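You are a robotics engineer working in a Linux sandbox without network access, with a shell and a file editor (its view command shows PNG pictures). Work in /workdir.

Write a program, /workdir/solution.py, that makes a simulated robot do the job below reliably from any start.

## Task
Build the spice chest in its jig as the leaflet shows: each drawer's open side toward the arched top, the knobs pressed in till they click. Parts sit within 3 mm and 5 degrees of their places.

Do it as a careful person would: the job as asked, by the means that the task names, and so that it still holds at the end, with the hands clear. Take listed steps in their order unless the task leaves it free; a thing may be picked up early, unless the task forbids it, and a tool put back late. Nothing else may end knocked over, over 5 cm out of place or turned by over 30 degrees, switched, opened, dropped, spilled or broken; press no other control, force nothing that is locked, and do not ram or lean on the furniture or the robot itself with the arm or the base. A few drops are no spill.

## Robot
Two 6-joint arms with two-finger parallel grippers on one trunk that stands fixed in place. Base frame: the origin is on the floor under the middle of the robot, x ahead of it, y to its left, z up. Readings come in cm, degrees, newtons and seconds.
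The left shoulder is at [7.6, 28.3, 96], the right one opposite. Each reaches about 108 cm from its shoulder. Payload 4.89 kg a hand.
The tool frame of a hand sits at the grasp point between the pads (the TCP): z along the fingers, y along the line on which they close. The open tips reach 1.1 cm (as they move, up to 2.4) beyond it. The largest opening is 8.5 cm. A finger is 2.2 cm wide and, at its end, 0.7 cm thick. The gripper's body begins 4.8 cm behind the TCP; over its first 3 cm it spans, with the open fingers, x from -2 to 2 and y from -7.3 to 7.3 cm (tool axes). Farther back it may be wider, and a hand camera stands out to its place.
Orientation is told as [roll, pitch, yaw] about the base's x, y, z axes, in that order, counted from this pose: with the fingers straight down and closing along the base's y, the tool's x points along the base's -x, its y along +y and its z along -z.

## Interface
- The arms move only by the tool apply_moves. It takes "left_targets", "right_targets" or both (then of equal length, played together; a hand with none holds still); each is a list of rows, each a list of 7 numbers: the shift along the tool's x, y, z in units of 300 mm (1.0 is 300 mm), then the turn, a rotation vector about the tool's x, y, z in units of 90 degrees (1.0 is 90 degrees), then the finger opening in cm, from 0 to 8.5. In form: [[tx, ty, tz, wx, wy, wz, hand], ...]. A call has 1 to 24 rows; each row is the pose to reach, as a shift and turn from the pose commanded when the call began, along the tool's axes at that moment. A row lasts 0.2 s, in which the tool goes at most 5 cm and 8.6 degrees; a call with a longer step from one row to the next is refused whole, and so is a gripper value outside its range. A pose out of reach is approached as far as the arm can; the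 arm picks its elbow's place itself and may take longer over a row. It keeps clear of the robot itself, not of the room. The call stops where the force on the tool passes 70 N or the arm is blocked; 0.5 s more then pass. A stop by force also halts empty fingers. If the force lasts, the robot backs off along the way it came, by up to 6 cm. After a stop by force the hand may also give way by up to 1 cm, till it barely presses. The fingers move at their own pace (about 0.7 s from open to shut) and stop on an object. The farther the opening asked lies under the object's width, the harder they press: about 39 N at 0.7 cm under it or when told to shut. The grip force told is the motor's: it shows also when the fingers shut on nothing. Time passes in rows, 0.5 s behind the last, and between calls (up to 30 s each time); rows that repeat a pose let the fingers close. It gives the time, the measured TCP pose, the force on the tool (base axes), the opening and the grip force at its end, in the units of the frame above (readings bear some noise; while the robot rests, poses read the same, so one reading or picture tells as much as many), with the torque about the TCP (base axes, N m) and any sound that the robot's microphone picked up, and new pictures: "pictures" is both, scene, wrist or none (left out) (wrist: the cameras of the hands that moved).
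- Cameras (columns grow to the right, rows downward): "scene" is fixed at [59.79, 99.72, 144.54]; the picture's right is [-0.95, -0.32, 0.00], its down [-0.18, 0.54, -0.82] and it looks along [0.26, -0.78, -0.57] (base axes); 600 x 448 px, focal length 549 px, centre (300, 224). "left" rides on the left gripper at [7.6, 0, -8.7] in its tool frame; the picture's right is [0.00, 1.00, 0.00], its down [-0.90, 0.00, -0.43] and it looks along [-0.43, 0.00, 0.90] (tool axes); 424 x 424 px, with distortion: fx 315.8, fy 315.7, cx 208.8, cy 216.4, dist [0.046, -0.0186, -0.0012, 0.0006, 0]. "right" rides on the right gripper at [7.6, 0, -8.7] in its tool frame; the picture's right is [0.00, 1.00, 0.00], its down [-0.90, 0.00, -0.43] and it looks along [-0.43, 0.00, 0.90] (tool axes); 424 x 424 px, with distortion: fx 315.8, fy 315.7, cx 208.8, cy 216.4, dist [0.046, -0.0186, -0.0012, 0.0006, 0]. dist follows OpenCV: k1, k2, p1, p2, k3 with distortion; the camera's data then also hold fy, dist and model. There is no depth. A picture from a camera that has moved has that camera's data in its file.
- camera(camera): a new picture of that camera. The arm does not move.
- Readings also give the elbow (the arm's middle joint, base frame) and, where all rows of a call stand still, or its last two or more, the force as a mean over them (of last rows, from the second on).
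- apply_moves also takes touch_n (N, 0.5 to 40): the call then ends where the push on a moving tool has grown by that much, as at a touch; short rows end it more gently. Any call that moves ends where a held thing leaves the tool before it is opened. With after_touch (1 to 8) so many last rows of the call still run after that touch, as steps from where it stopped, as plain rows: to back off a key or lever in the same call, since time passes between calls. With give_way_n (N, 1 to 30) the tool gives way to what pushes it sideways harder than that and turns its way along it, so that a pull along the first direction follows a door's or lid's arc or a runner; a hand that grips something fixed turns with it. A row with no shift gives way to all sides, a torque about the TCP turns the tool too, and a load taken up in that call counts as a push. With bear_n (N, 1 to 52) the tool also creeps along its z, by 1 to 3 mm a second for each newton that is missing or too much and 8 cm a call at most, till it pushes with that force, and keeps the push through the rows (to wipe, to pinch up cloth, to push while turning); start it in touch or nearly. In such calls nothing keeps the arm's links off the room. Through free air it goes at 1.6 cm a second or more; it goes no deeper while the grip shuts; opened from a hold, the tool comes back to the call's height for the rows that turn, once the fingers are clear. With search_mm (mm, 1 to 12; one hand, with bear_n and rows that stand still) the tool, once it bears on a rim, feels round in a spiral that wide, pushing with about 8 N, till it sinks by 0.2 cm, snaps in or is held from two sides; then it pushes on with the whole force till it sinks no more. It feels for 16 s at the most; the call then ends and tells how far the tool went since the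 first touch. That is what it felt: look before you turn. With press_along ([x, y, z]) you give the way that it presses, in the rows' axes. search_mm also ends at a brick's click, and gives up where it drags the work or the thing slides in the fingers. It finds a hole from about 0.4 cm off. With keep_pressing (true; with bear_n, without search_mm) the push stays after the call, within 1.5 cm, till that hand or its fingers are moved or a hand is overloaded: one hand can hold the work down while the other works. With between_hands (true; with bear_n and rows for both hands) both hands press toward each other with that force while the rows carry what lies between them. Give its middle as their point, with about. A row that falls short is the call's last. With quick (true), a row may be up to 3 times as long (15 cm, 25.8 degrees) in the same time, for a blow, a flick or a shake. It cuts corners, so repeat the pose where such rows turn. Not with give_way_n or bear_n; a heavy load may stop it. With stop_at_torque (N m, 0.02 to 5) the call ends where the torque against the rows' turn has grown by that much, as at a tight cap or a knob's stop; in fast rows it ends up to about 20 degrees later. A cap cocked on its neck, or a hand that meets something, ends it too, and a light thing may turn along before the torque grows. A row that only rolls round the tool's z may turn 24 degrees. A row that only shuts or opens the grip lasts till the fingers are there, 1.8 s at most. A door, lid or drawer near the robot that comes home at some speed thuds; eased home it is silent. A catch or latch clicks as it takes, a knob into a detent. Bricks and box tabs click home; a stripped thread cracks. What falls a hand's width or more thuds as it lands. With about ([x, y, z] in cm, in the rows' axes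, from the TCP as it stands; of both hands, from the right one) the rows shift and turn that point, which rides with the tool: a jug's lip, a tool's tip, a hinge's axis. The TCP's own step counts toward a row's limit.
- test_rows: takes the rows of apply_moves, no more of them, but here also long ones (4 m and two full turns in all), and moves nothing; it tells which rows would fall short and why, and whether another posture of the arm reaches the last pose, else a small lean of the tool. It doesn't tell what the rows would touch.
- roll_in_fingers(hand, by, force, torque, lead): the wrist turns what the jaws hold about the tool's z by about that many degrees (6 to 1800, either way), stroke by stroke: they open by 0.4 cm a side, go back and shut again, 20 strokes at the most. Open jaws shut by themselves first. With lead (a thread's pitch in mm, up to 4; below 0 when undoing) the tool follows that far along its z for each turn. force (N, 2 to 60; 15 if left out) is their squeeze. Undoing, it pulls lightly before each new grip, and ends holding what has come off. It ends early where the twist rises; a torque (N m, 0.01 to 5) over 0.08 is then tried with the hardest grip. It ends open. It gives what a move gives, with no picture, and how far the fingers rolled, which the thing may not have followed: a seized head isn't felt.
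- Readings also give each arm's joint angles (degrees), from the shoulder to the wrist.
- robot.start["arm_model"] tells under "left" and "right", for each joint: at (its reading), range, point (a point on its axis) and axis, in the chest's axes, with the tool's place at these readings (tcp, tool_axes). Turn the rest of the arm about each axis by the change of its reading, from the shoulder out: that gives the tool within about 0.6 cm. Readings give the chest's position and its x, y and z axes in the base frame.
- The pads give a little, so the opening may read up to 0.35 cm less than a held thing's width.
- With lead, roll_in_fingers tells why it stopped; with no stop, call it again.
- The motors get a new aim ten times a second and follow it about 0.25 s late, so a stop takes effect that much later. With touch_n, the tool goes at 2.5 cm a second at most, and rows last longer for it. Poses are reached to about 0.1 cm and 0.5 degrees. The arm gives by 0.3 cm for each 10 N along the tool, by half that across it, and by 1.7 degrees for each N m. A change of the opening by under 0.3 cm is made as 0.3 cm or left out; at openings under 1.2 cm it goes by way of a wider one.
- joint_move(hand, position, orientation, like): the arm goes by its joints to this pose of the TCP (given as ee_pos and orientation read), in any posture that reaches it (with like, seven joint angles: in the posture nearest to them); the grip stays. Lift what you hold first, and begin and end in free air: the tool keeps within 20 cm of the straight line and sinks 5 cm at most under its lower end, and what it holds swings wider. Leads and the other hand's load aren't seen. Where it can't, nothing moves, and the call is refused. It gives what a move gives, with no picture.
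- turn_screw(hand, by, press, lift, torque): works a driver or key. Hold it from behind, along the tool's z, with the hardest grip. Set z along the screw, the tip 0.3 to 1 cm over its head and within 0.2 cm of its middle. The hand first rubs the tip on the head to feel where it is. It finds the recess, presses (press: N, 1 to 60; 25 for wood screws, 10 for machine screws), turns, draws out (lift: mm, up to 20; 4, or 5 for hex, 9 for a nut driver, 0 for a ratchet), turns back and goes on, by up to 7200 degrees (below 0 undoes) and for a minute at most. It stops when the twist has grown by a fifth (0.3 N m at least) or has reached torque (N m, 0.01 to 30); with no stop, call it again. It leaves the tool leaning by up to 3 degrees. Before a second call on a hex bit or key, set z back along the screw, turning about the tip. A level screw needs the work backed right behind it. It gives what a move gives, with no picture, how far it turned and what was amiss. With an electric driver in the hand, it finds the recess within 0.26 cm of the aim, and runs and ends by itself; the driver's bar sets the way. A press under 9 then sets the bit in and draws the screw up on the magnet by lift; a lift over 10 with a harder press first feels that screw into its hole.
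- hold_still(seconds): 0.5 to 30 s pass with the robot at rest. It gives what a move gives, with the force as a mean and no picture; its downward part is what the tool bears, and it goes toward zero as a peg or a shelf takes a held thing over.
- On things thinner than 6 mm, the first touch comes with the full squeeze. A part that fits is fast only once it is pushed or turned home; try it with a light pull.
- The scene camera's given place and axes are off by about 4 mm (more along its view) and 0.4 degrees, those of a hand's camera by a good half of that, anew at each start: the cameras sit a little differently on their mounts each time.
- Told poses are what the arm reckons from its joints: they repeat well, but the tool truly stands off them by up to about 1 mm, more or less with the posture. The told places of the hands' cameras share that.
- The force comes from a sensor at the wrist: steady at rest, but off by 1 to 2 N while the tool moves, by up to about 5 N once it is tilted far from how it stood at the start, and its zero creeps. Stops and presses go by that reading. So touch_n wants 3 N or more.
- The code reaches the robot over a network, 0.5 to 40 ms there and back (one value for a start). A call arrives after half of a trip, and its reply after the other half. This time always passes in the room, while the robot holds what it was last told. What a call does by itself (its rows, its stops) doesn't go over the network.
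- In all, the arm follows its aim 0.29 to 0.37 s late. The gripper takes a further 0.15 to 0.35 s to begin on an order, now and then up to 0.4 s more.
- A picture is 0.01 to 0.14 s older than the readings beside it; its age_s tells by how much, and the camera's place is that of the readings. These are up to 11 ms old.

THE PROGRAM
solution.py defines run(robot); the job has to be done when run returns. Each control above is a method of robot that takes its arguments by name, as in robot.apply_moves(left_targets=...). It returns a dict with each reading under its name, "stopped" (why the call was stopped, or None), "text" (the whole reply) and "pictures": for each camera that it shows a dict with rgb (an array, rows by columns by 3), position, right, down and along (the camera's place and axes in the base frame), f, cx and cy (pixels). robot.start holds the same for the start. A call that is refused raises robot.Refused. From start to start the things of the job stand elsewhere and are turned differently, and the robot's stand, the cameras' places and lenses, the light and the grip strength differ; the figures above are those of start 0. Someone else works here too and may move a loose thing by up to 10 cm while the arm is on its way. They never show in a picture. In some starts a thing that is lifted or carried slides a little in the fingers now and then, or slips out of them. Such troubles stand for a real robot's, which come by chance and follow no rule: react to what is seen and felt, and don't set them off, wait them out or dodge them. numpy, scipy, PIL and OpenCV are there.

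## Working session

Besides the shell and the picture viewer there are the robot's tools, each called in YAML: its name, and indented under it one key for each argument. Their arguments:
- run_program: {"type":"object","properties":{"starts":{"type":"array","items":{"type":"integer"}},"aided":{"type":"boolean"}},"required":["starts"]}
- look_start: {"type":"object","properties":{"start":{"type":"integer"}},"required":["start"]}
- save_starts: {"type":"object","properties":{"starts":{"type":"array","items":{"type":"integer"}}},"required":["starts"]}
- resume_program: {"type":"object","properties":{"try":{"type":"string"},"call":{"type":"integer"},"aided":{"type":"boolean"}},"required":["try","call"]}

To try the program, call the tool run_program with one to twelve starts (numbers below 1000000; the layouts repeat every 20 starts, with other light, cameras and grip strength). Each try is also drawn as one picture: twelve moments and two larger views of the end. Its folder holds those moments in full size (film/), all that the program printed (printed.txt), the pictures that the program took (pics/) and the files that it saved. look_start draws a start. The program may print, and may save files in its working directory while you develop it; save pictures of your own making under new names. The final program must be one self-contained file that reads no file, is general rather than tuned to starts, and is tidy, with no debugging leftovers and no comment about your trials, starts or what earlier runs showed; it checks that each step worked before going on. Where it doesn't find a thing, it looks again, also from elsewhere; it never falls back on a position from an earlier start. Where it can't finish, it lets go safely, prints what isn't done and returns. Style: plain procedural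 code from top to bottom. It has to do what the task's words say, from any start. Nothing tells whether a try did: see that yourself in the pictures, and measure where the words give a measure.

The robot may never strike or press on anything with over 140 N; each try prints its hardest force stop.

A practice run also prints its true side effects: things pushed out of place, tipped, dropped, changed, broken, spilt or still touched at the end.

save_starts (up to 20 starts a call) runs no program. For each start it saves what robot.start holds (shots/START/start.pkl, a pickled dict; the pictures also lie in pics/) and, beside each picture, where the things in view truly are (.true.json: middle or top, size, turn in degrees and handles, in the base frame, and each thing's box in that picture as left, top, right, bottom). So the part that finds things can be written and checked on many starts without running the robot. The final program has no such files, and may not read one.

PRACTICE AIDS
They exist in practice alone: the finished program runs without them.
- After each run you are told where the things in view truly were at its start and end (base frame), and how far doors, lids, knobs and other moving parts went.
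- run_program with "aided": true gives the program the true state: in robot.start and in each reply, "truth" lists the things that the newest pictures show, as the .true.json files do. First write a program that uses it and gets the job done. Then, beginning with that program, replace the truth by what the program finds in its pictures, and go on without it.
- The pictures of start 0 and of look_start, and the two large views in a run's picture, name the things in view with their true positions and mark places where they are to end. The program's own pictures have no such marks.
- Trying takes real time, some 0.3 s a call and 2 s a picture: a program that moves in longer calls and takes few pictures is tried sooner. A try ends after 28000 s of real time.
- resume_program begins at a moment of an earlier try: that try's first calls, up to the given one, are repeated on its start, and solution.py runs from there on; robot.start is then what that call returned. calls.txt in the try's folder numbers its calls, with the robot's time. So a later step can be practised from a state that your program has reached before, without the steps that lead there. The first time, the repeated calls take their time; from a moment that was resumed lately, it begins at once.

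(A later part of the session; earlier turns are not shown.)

View /tmp/m0.png

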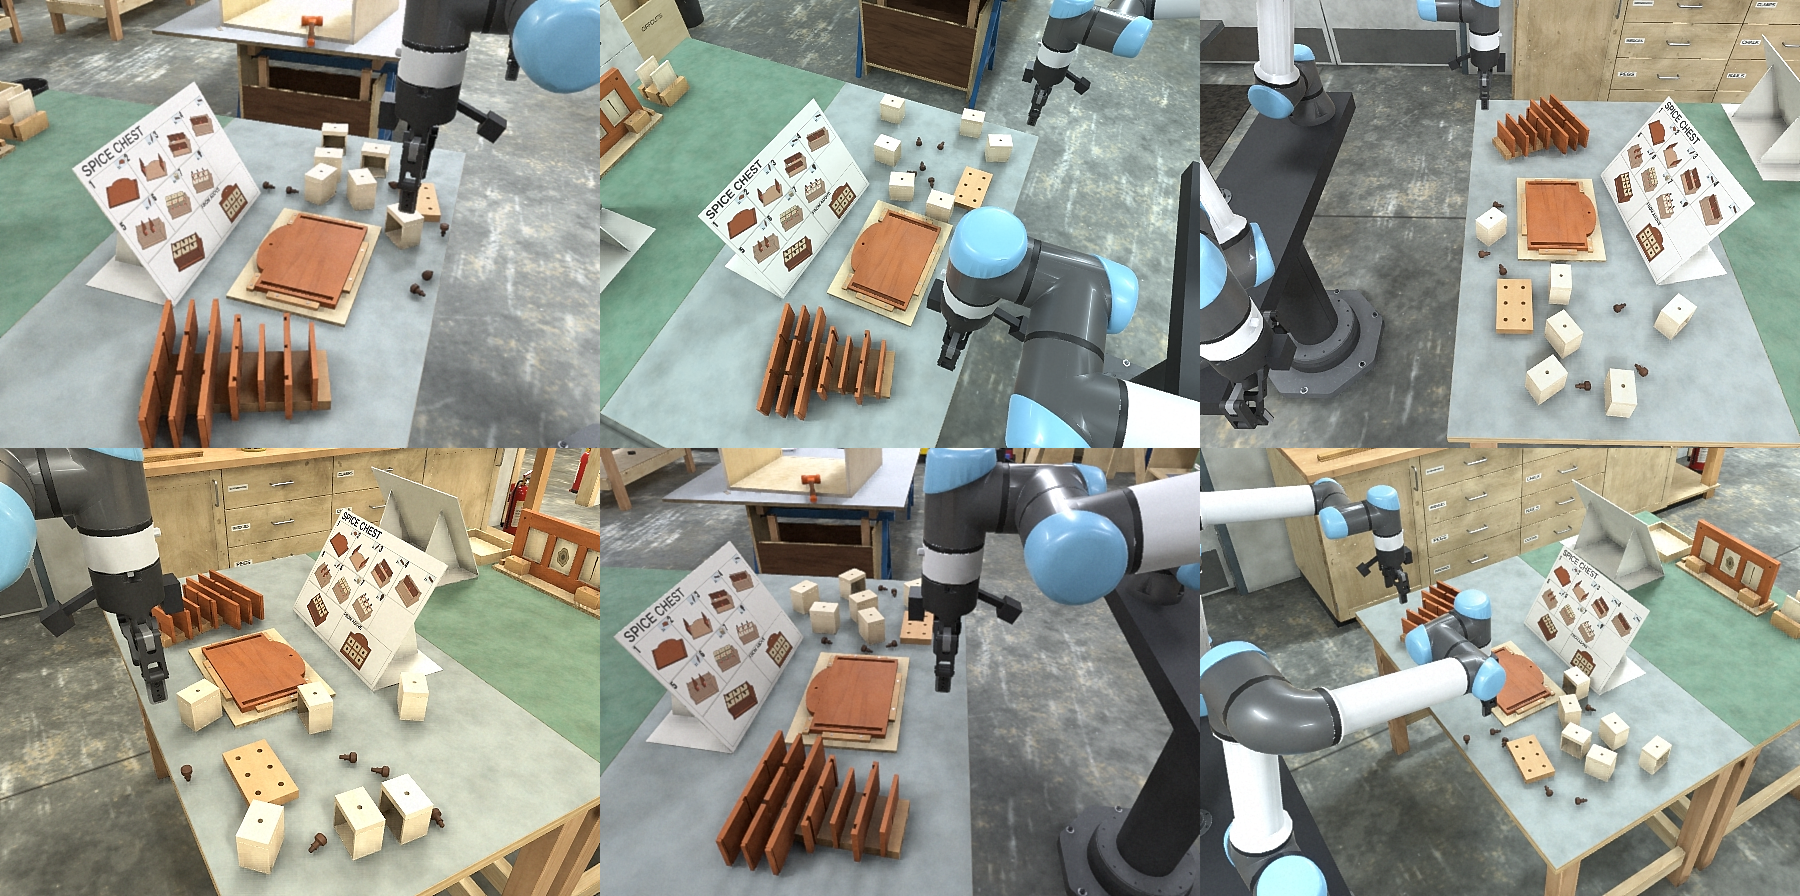

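View /tmp/m6.png

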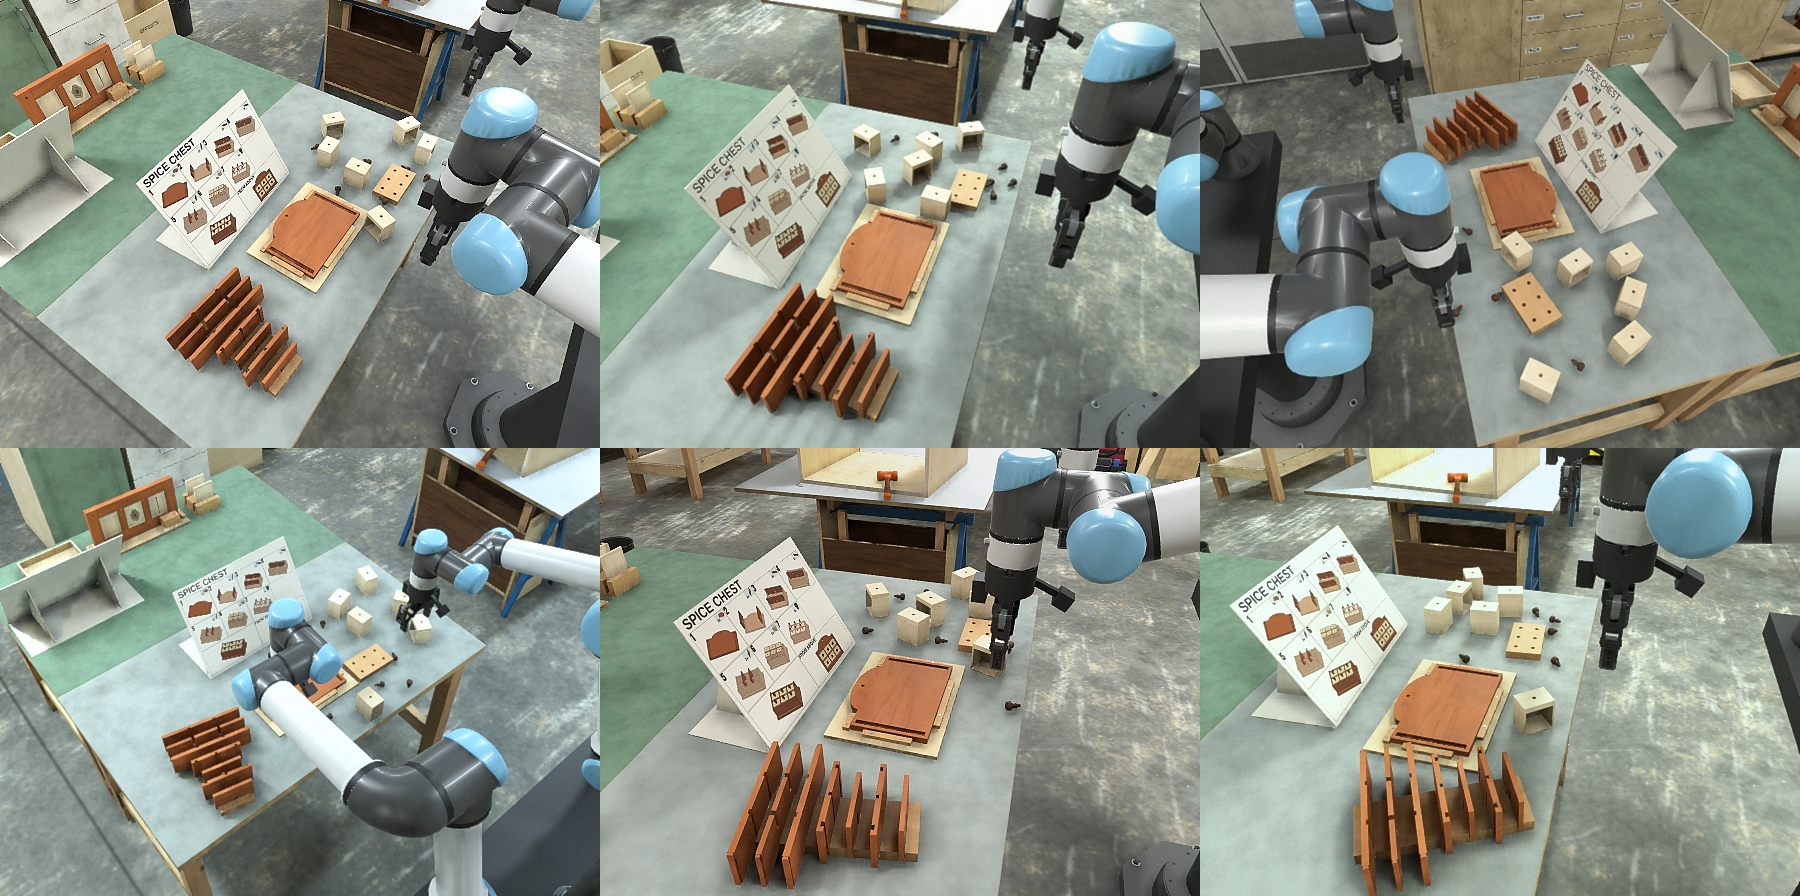

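View /tmp/m12.png

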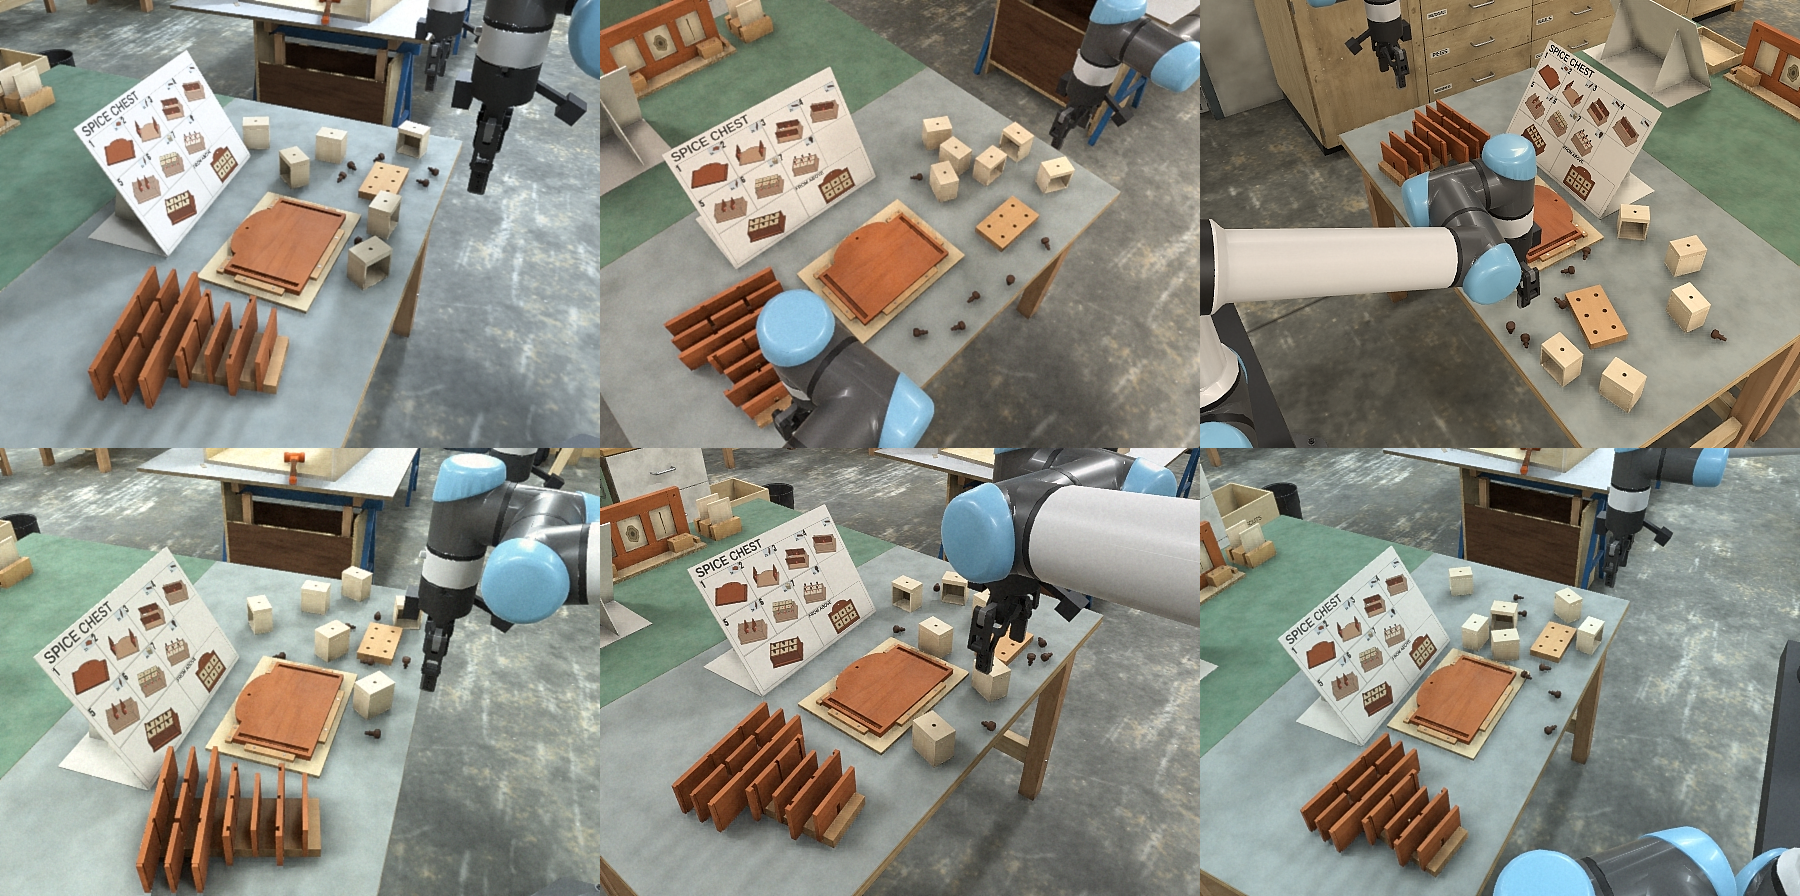

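```bash
cd /workdir; python3 - <<'E'
import pickle, numpy as np, json
for s in range(20):
    st=pickle.load(open(f'shots/{s}/start.pkl','rb'))
    th={}
    for c in ['scene','left','right']:
        for t in json.load(open(f'/workdir/shots/{s}/pics/000_{c}.true.json'))['things']:
            th[(t['name'],tuple(t['centre']))]=t
    L=np.array(st['arm_model']['left']['point'][0][:2]);R=np.array(st['arm_model']['right']['point'][0][:2])
    db=max(np.linalg.norm(np.array(k[1][:2])-L) for k in th if 'board' in k[0])
    dd=sorted(round(float(np.linalg.norm(np.array(k[1][:2])-R))) for k in th if 'drawer' in k[0])
    p=st['pictures']['left']
    print(s,st['chest position'],L,R,st['left_ee_pos'],st['right_ee_pos'],round(db,1),dd,p['f'],p['rgb'].shape)
E
```

```text
0 [-0.02, 0.0, 95.99] [ 6. 42.] [  6. -42.] [65.81, 35.65, 107.05] [54.77, -11.98, 109.13] 92.7 [77, 78, 83, 89, 90, 92] 315.8 (424, 424, 3)
1 [0.01, -0.01, 96.01] [ 6. 42.] [  6. -42.] [63.24, 31.45, 108.78] [63.49, -34.4, 100.24] 92.9 [65, 75, 79, 90, 97, 101] 315.8 (424, 424, 3)
2 [-0.0, 0.01, 96.01] [ 6. 42.] [  6. -42.] [65.17, 22.5, 99.4] [38.05, -62.13, 104.78] 85.9 [71, 74, 78, 80, 89, 104] 315.8 (424, 424, 3)
3 [0.0, -0.01, 96.0] [ 6. 42.] [  6. -42.] [64.74, 18.91, 98.75] [58.43, -32.43, 103.42] 88.0 [62, 72, 76, 84, 86, 104] 315.8 (424, 424, 3)
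4 [-0.02, 0.0, 95.99] [ 6. 42.] [  6. -42.] [66.64, 28.73, 102.14] [59.23, -25.69, 106.17] 91.2 [69, 83, 84, 89, 95, 102] 315.8 (424, 424, 3)
5 [0.01, 0.01, 96.01] [ 6. 42.] [  6. -42.] [59.73, 23.08, 108.27] [58.97, -20.66, 103.1] 86.8 [81, 82, 89, 92, 95, 100] 315.8 (424, 424, 3)
6 [0.01, 0.0, 96.01] [ 6. 42.] [  6. -42.] [53.6, 16.46, 109.52] [64.41, -35.07, 108.71] 88.0 [66, 74, 75, 82, 93, 97] 315.8 (424, 424, 3)
7 [-0.0, 0.0, 96.01] [ 6. 42.] [  6. -42.] [52.09, 20.74, 109.34] [64.04, -35.52, 104.5] 93.5 [72, 79, 82, 84, 95, 101] 315.8 (424, 424, 3)
8 [0.0, 0.01, 95.99] [ 6. 42.] [  6. -42.] [57.27, 26.53, 100.56] [59.38, -30.89, 102.26] 81.9 [69, 81, 90, 91, 97, 101] 315.8 (424, 424, 3)
9 [-0.0, -0.0, 96.02] [ 6. 42.] [  6. -42.] [65.61, 24.87, 106.62] [67.27, -22.59, 100.13] 82.8 [70, 71, 83, 88, 98, 100] 315.8 (424, 424, 3)
10 [0.02, -0.01, 95.99] [ 6. 42.] [  6. -42.] [65.68, 29.02, 99.12] [57.3, -17.54, 101.88] 93.9 [70, 75, 75, 85, 90, 99] 315.8 (424, 424, 3)
11 [-0.02, 0.0, 95.99] [ 6. 42.] [  6. -42.] [54.48, 13.14, 106.44] [68.2, -40.65, 107.91] 82.5 [72, 77, 81, 91, 91, 94] 315.8 (424, 424, 3)
12 [0.02, -0.01, 95.99] [ 6. 42.] [  6. -42.] [50.68, 23.82, 108.99] [66.19, -25.3, 99.85] 92.7 [66, 74, 82, 85, 93, 106] 315.8 (424, 424, 3)
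13 [-0.01, 0.02, 96.0] [ 6. 42.] [  6. -42.] [63.08, 36.8, 98.93] [70.73, -33.76, 100.74] 94.3 [68, 82, 82, 88, 91, 99] 315.8 (424, 424, 3)
14 [-0.01, 0.0, 96.0] [ 6. 42.] [  6. -42.] [68.1, 27.94, 105.11] [58.11, -36.64, 99.74] 83.9 [60, 68, 68, 91, 101, 101] 315.8 (424, 424, 3)
15 [0.0, -0.0, 96.01] [ 6. 42.] [  6. -42.] [58.87, 17.74, 101.02] [52.34, -19.95, 108.0] 90.1 [62, 76, 77, 81, 86, 99] 315.8 (424, 424, 3)
16 [0.0, -0.01, 96.0] [ 6. 42.] [  6. -42.] [54.14, 14.52, 107.08] [64.59, -37.89, 106.93] 88.3 [69, 78, 80, 84, 90, 99] 315.8 (424, 424, 3)
17 [-0.01, -0.02, 95.98] [ 6. 42.] [  6. -42.] [41.9, 58.5, 100.26] [57.3, -23.41, 107.27] 87.9 [59, 69, 80, 84, 89, 103] 315.8 (424, 424, 3)
18 [-0.04, 0.01, 96.0] [ 6. 42.] [  6. -42.] [53.8, 35.17, 99.95] [64.61, -23.99, 105.65] 92.9 [78, 82, 91, 94, 103, 104] 315.8 (424, 424, 3)
19 [0.01, -0.01, 95.99] [ 6. 42.] [  6. -42.] [57.79, 21.92, 100.54] [55.76, -30.03, 107.89] 93.0 [62, 78, 85, 85, 93, 97] 315.8 (424, 424, 3)
```

```bash
mkdir -p /workdir/dev && cd /workdir/dev && cat > base0.py <<'E'
import numpy as np, cv2, pickle
from scipy.spatial.transform import Rotation as Rot
R0=np.diag([-1.,1,-1])
def rot(ax,deg): return Rot.from_rotvec(np.radians(deg)*np.array(ax,float)/np.linalg.norm(ax)).as_matrix()
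def rz(d): return rot([0,0,1],d)
def ry(d): return rot([0,1,0],d)
def rx(d): return rot([1,0,0],d)
S={'grip':{'left':8.5,'right':8.5},'n':0}
def note(r):
    for k,v in r.items():
        if k not in('pictures',): S[k]=v
    return r
def pose(h):
    return np.array(S[h+'_ee_pos'],float), Rot.from_euler('xyz',S[h+'_orientation'],degrees=True).as_matrix()@R0
def go(robot,h,p,R,grip=None,step=4.5,**kw):
    p=np.array(p,float)
    if grip is not None: S['grip'][h]=grip
    while True:
        p0,Rc=pose(h)
        d=Rc.T@(p-p0); w=Rot.from_matrix(Rc.T@R).as_rotvec(degrees=True)
        n=max(1,int(np.ceil(max(np.linalg.norm(d)/step,np.linalg.norm(w)/8))))
        rows=[list(d*i/n/30)+list(w*i/n/90)+[S['grip'][h]] for i in range(1,min(n,24)+1)]
        r=note(robot.apply_moves(**{h+'_targets':rows},**kw))
        if n<=24 or r['stopped']: break
    p1,R1=pose(h)
    print('go',h,p.round(2),'err',(p1-p).round(2),Rot.from_matrix(R1@R.T).as_rotvec(degrees=True).round(2),r['stopped'],S['time'])
    return r
def snap(robot,h,name):
    r=robot.camera(camera=h)
    p=dict(r['pictures'][h]); p['pose']=pose(h) if h!='scene' else None; p['truth']=r.get('truth')
    pickle.dump(p,open(name+'.pkl','wb'))
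    return p
CAM=np.array([7.6,0,-8.7]); ALONG=np.array([-.43,0,.903])
def view(robot,h,target,dist,R,name):
    p=np.array(target,float)-R@(ALONG*dist+CAM)
    go(robot,h,p,R)
    return snap(robot,h,name)
E
cat > ex1.py <<'E'
def run(robot):
    note(robot.start)
    print(robot.start.keys()); print([a for a in dir(robot) if not a.startswith('_')])
    r=robot.hold_still(seconds=0.5); print(r['text'])
    view(robot,'left',[106,14,88],42,ry(-30),'leaf0')
    view(robot,'left',[108,22,94],24,ry(-30),'leaf1')
    view(robot,'left',[108,6,94],24,ry(-30),'leaf2')
    view(robot,'left',[102,14,82],24,ry(-30),'leaf3')
    view(robot,'left',[84,13,76],36,ry(15),'jig0')
    view(robot,'left',[84,22,76],22,ry(10),'jig1')
    view(robot,'left',[84,3,76],22,ry(10),'jig2')
    view(robot,'left',[85,48,82],32,rz(21)@ry(10),'rack0')
    view(robot,'left',[81,47,80],22,rz(21)@ry(-10),'rack1')
    view(robot,'left',[94,52,80],24,rz(21)@ry(0),'rack2')
    view(robot,'left',[85,48,80],24,rz(-69)@ry(0),'rack3')
    go(robot,'left',[65,40,105],R0)
    view(robot,'left',[63.6,17,75],16,R0 @ np.eye(3) if 0 else rz(0)@R0,'knob0')
    go(robot,'left',[65,40,105],R0)
    view(robot,'right',[85,-18,78],40,R0,'dr0')
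    view(robot,'right',[70,2,79],22,rz(42)@R0,'dr1')
    view(robot,'right',[69,-11,76],22,R0,'hold')
E
sed -i 's/\(ry([-0-9]*)\),/\1@R0,/' ex1.py; cat base0.py ex1.py > ../solution.py; grep view ex1.py | head -5
```

```text
    view(robot,'left',[106,14,88],42,ry(-30)@R0,'leaf0')
    view(robot,'left',[108,22,94],24,ry(-30)@R0,'leaf1')
    view(robot,'left',[108,6,94],24,ry(-30)@R0,'leaf2')
    view(robot,'left',[102,14,82],24,ry(-30)@R0,'leaf3')
    view(robot,'left',[84,13,76],36,ry(15)@R0,'jig0')
```

run_program:
  starts: [0]
  aided: true

```text
start 0: the program ran to its end; ended at 35 s after 33 calls; force stops 0; side effects: none; picture: runs/002_start0/film.png
truly, at the start (base frame, cm): divider middle [76.2, 45.2, 78.4], turned -69.0 degrees; side board middle [79.8, 46.6, 78.7], turned -69.0 degrees; divider middle [83.5, 48.0, 78.4], turned 111.0 degrees; side board middle [87.1, 49.4, 78.7], turned 111.0 degrees; end board middle [90.7, 50.8, 78.4], turned -69.0 degrees; notched shelf board middle [94.4, 52.2, 78.4], turned -69.0 degrees; end board middle [98.0, 53.6, 78.4], turned 111.0 degrees; spice drawer middle [69.7, 2.1, 77.6], turned -48.0 degrees; spice drawer middle [81.7, -9.2, 77.6], turned 122.0 degrees; spice drawer middle [94.8, -32.5, 77.6], turned 13.0 degrees; spice drawer middle [91.3, -8.4, 77.6], turned -106.0 degrees; spice drawer middle [92.3, -18.0, 77.6], turned -168.0 degrees; spice drawer middle [81.7, -24.4, 77.6], turned 4.0 degrees; turned knob middle [98.1, -7.4, 75.0], turned 179.0 degrees; turned knob middle [63.6, 18.9, 75.0], turned 148.0 degrees; turned knob middle [104.2, -7.6, 75.0], turned 173.0 degrees
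truly, at the end (base frame, cm): divider middle [76.2, 45.2, 78.4], turned -69.0 degrees; side board middle [79.8, 46.6, 78.7], turned -69.0 degrees; divider middle [83.5, 48.0, 78.4], turned 111.0 degrees; side board middle [87.1, 49.4, 78.7], turned 111.0 degrees; end board middle [90.7, 50.8, 78.4], turned -69.0 degrees; notched shelf board middle [94.4, 52.2, 78.4], turned -69.0 degrees; end board middle [98.0, 53.6, 78.4], turned 111.0 degrees; spice drawer middle [69.7, 2.1, 77.6], turned -48.0 degrees; spice drawer middle [81.7, -9.2, 77.6], turned 122.0 degrees; spice drawer middle [94.8, -32.5, 77.6], turned 13.0 degrees; spice drawer middle [91.3, -8.4, 77.6], turned -106.0 degrees; spice drawer middle [92.3, -18.0, 77.6], turned -168.0 degrees; spice drawer middle [81.7, -24.4, 77.6], turned 4.0 degrees; turned knob middle [98.1, -7.4, 75.0], turned 179.0 degrees; turned knob middle [63.6, 18.9, 75.0], turned 148.0 degrees; turned knob middle [104.2, -7.6, 75.0], turned 173.0 degrees
ion', 'left_wrist_force', 'left_wrist_torque', 'left_grip_width', 'left_grip_force', 'left_joint angles', 'left_elbow', 'right_ee_pos', 'right_orientation', 'right_wrist_force', 'right_wrist_torque', 'right_grip_width', 'right_grip_force', 'right_joint angles', 'right_elbow', 'chest position', 'chest axes', 'truth', 'pictures', 'arm_model'])
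['Refused', 'start']
time: 1.0
left_ee_pos: [65.79, 35.67, 107.05]
left_orientation: [0.0, 0.0, 0.0]
left_wrist_force: [0.1, 0.0, 0.0]
left_mean force: [-0.07, -0.02, 0.03]
left_wrist_torque: [0.0, 0.03, 0.0]
left_grip_width: 8.53
left_grip_force: 0.0
left_joint angles: [-6.8, 13.4, 0.0, 85.5, 99.0, 90.0, -6.9]
left_elbow: [15.91, 42.5, 137.3]
right_ee_pos: [54.77, -11.98, 109.13]
right_orientation: [0.1, 0.0, -0.1]
right_wrist_force: [0.4, -0.2, 0.2]
right_mean force: [0.16, -0.21, 0.01]
right_wrist_torque: [0.02, 0.05, -0.01]
right_grip_width: 8.53
right_grip_force: 0.1
right_joint angles: [18.1, 9.1, 0.0, 87.7, 96.8, 89.9, 18.2]
right_elbow: [12.2, -39.3, 137.99]
chest position: [-0.02, 0.0, 95.99]
chest axes: [[1.0, 0.0, 0.0], [0.0, 1.0, 0.0], [0.0, 0.0, 1.0]]
go left [ 82.33  14.   108.08] err [-0.03 -0.06 -0.07] [ 0.17  0.1  -0.  ] None 3.2
go left [ 99.16  22.   103.87] err [0.02 0.03 0.09] [-0.26 -0.   -0.05] None 4.8
go left [ 99.16   6.   103.87] err [-0.22  1.09 -0.15] [-0.09 -0.5  -0.05] None 6.8
go left [93.16 14.   91.87] err [-0.02  0.08  0.07] [ 0.26 -0.    0.05] None 8.5
go left [ 82.55  13.   101.04] err [ 0.81  0.14 -0.73] [-0.1  -4.2  -0.08] None 10.5
go left [84.11 22.   87.32] err [-0.16 -0.06 -0.04] [-0.1   0.4  -0.08] None 12.1
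go left [84.11  3.   87.32] err [-0.06  0.09 -0.06] [-0.2  -0.4   0.33] None 14.1
go left [ 82.61  47.08 102.96] err [ 0.39 -0.07  0.12] [ 0.18  0.07 -0.33] None 17.1
go left [77.48 45.65 90.67] err [-0.05 -0.08  0.03] [-0.2   0.24  0.18] None 18.5
go left [91.46 51.03 92.97] err [-0.02 -0.01  0.02] [0.09 0.04 0.1 ] None 20.0
go left [84.03 50.54 92.97] err [-0.01 -0.01  0.03] [ 0.26 -0.12 -0.2 ] None 23.0
go left [ 65.  40. 105.] err [0.01 0.11 0.01] [-0.2 -0.1 -0. ] None 25.5
go left [64.32 17.   80.75] err [ 0.02 -0.15  0.  ] [-0.1  0.1  0. ] None 27.7
go left [ 65.  40. 105.] err [-0.04  0.08  0.09] [-0.1  0.1  0. ] None 30.0
go right [ 75.4  -18.   105.42] err [-0.02  0.02  0.09] [ 0.1  0.1 -0. ] None 31.6
go right [68.62  0.76 90.17] err [-0.01 -0.02 -0.16] [-0.14  0.01  0.2 ] None 33.5
go right [ 67.14 -11.    87.17] err [0.   0.   0.01] [ 0.3 -0.4 -0.1] None 35.3
```

```bash
cd /workdir; ls runs/002_start0 runs/002_start0/pics | head -70 | tr '\n' ' '; cat > dev/mont.py <<'E'
import sys,pickle,numpy as np,cv2
def mont(files,out='/tmp/a.png',scale=2,cols=2,flip=True):
    ims=[]
    for f in files:
        im=pickle.load(open(f,'rb'))['rgb'][:,:,::-1] if f.endswith('pkl') else cv2.imread(f)
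        if flip: im=im[::-1,::-1]
        im=cv2.resize(np.ascontiguousarray(im),None,fx=scale,fy=scale,interpolation=cv2.INTER_CUBIC)
        ims.append(im)
    while len(ims)%cols: ims.append(np.zeros_like(ims[0]))
    cv2.imwrite(out,np.vstack([np.hstack(ims[i:i+cols]) for i in range(0,len(ims),cols)]))
if __name__=='__main__':
    mont(sys.argv[4:],sys.argv[1],float(sys.argv[2]),int(sys.argv[3]))
E
cd runs/002_start0; python3 ../../dev/mont.py /tmp/a.png 2 2 leaf0.pkl leaf1.pkl leaf2.pkl leaf3.pkl
```

```text
runs/002_start0: calls.txt dr0.pkl dr1.pkl film film.png hold.pkl jig0.pkl jig1.pkl jig2.pkl knob0.pkl leaf0.pkl leaf1.pkl leaf2.pkl leaf3.pkl pics printed.txt rack0.pkl rack1.pkl rack2.pkl rack3.pkl solution.py  runs/002_start0/pics: 000_left.json 000_left.png 000_right.json 000_right.png 000_scene.json 000_scene.png 003_left.json 003_left.png 005_left.json 005_left.png 008_left.json 008_left.png 010_left.json 010_left.png 012_left.json 012_left.png 015_left.json 015_left.png 017_left.json 017_left.png 020_left.json 020_left.png 022_left.json 022_left.png 024_left.json 024_left.png 027_left.json 027_left.png 030_left.json 030_left.png 034_right.json 034_right.png 036_right.json 036_right.png 039_right.json 039_right.png 
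```

View /tmp/a.png

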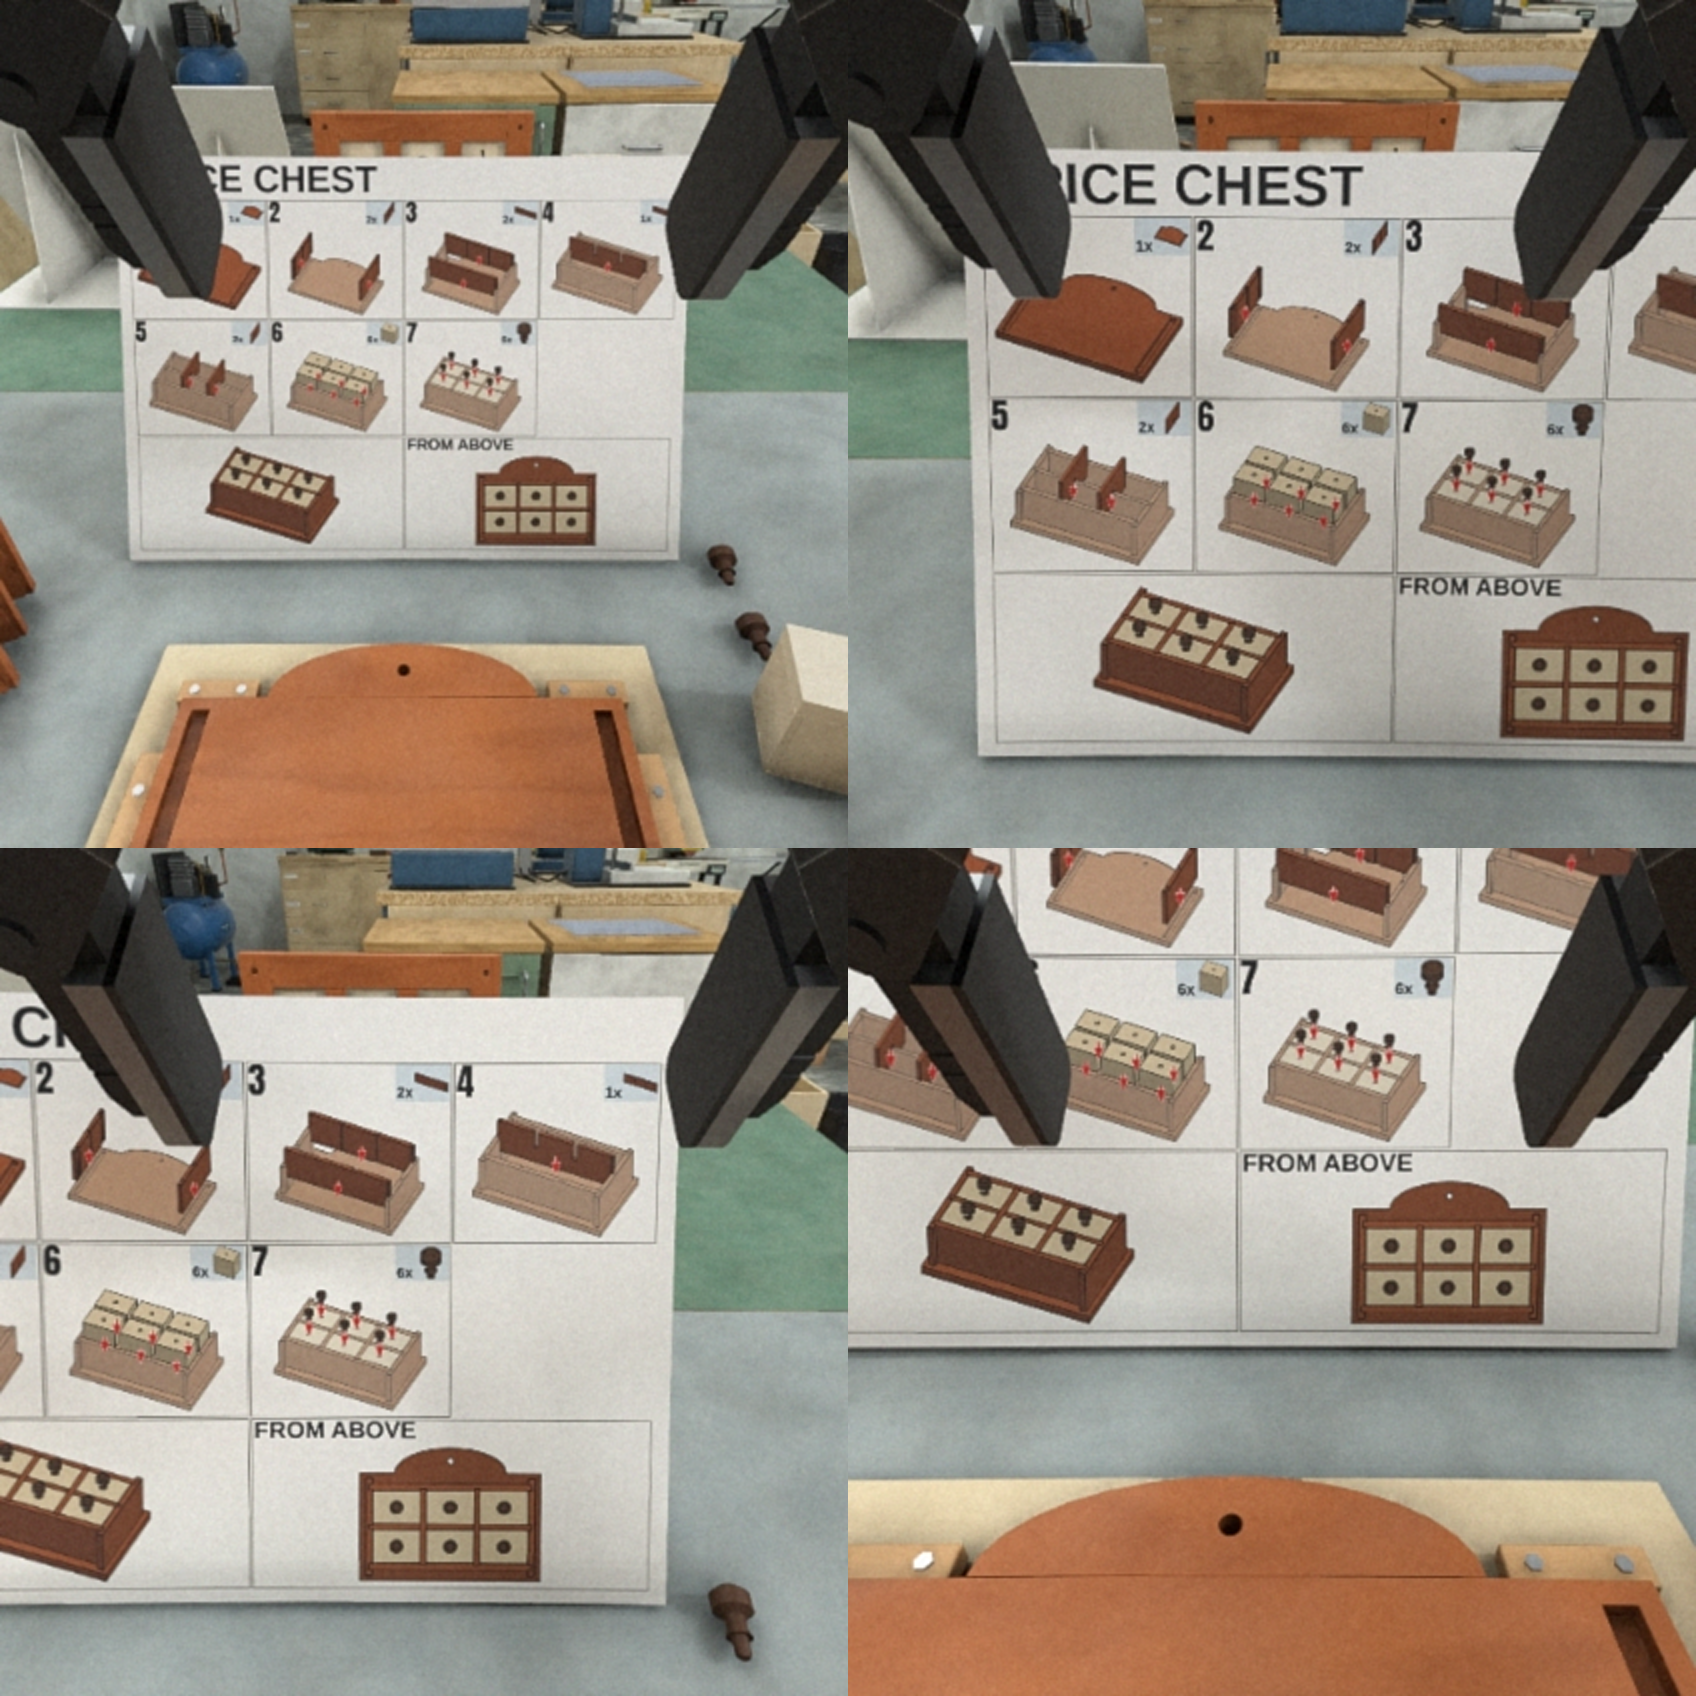

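```bash
cd /workdir/runs/002_start0; python3 ../../dev/mont.py /tmp/a.png 2 2 jig0.pkl rack0.pkl rack1.pkl rack2.pkl;  python3 ../../dev/mont.py /tmp/b.png 2 2 rack3.pkl knob0.pkl dr1.pkl hold.pkl
```

```text
(no output)
```

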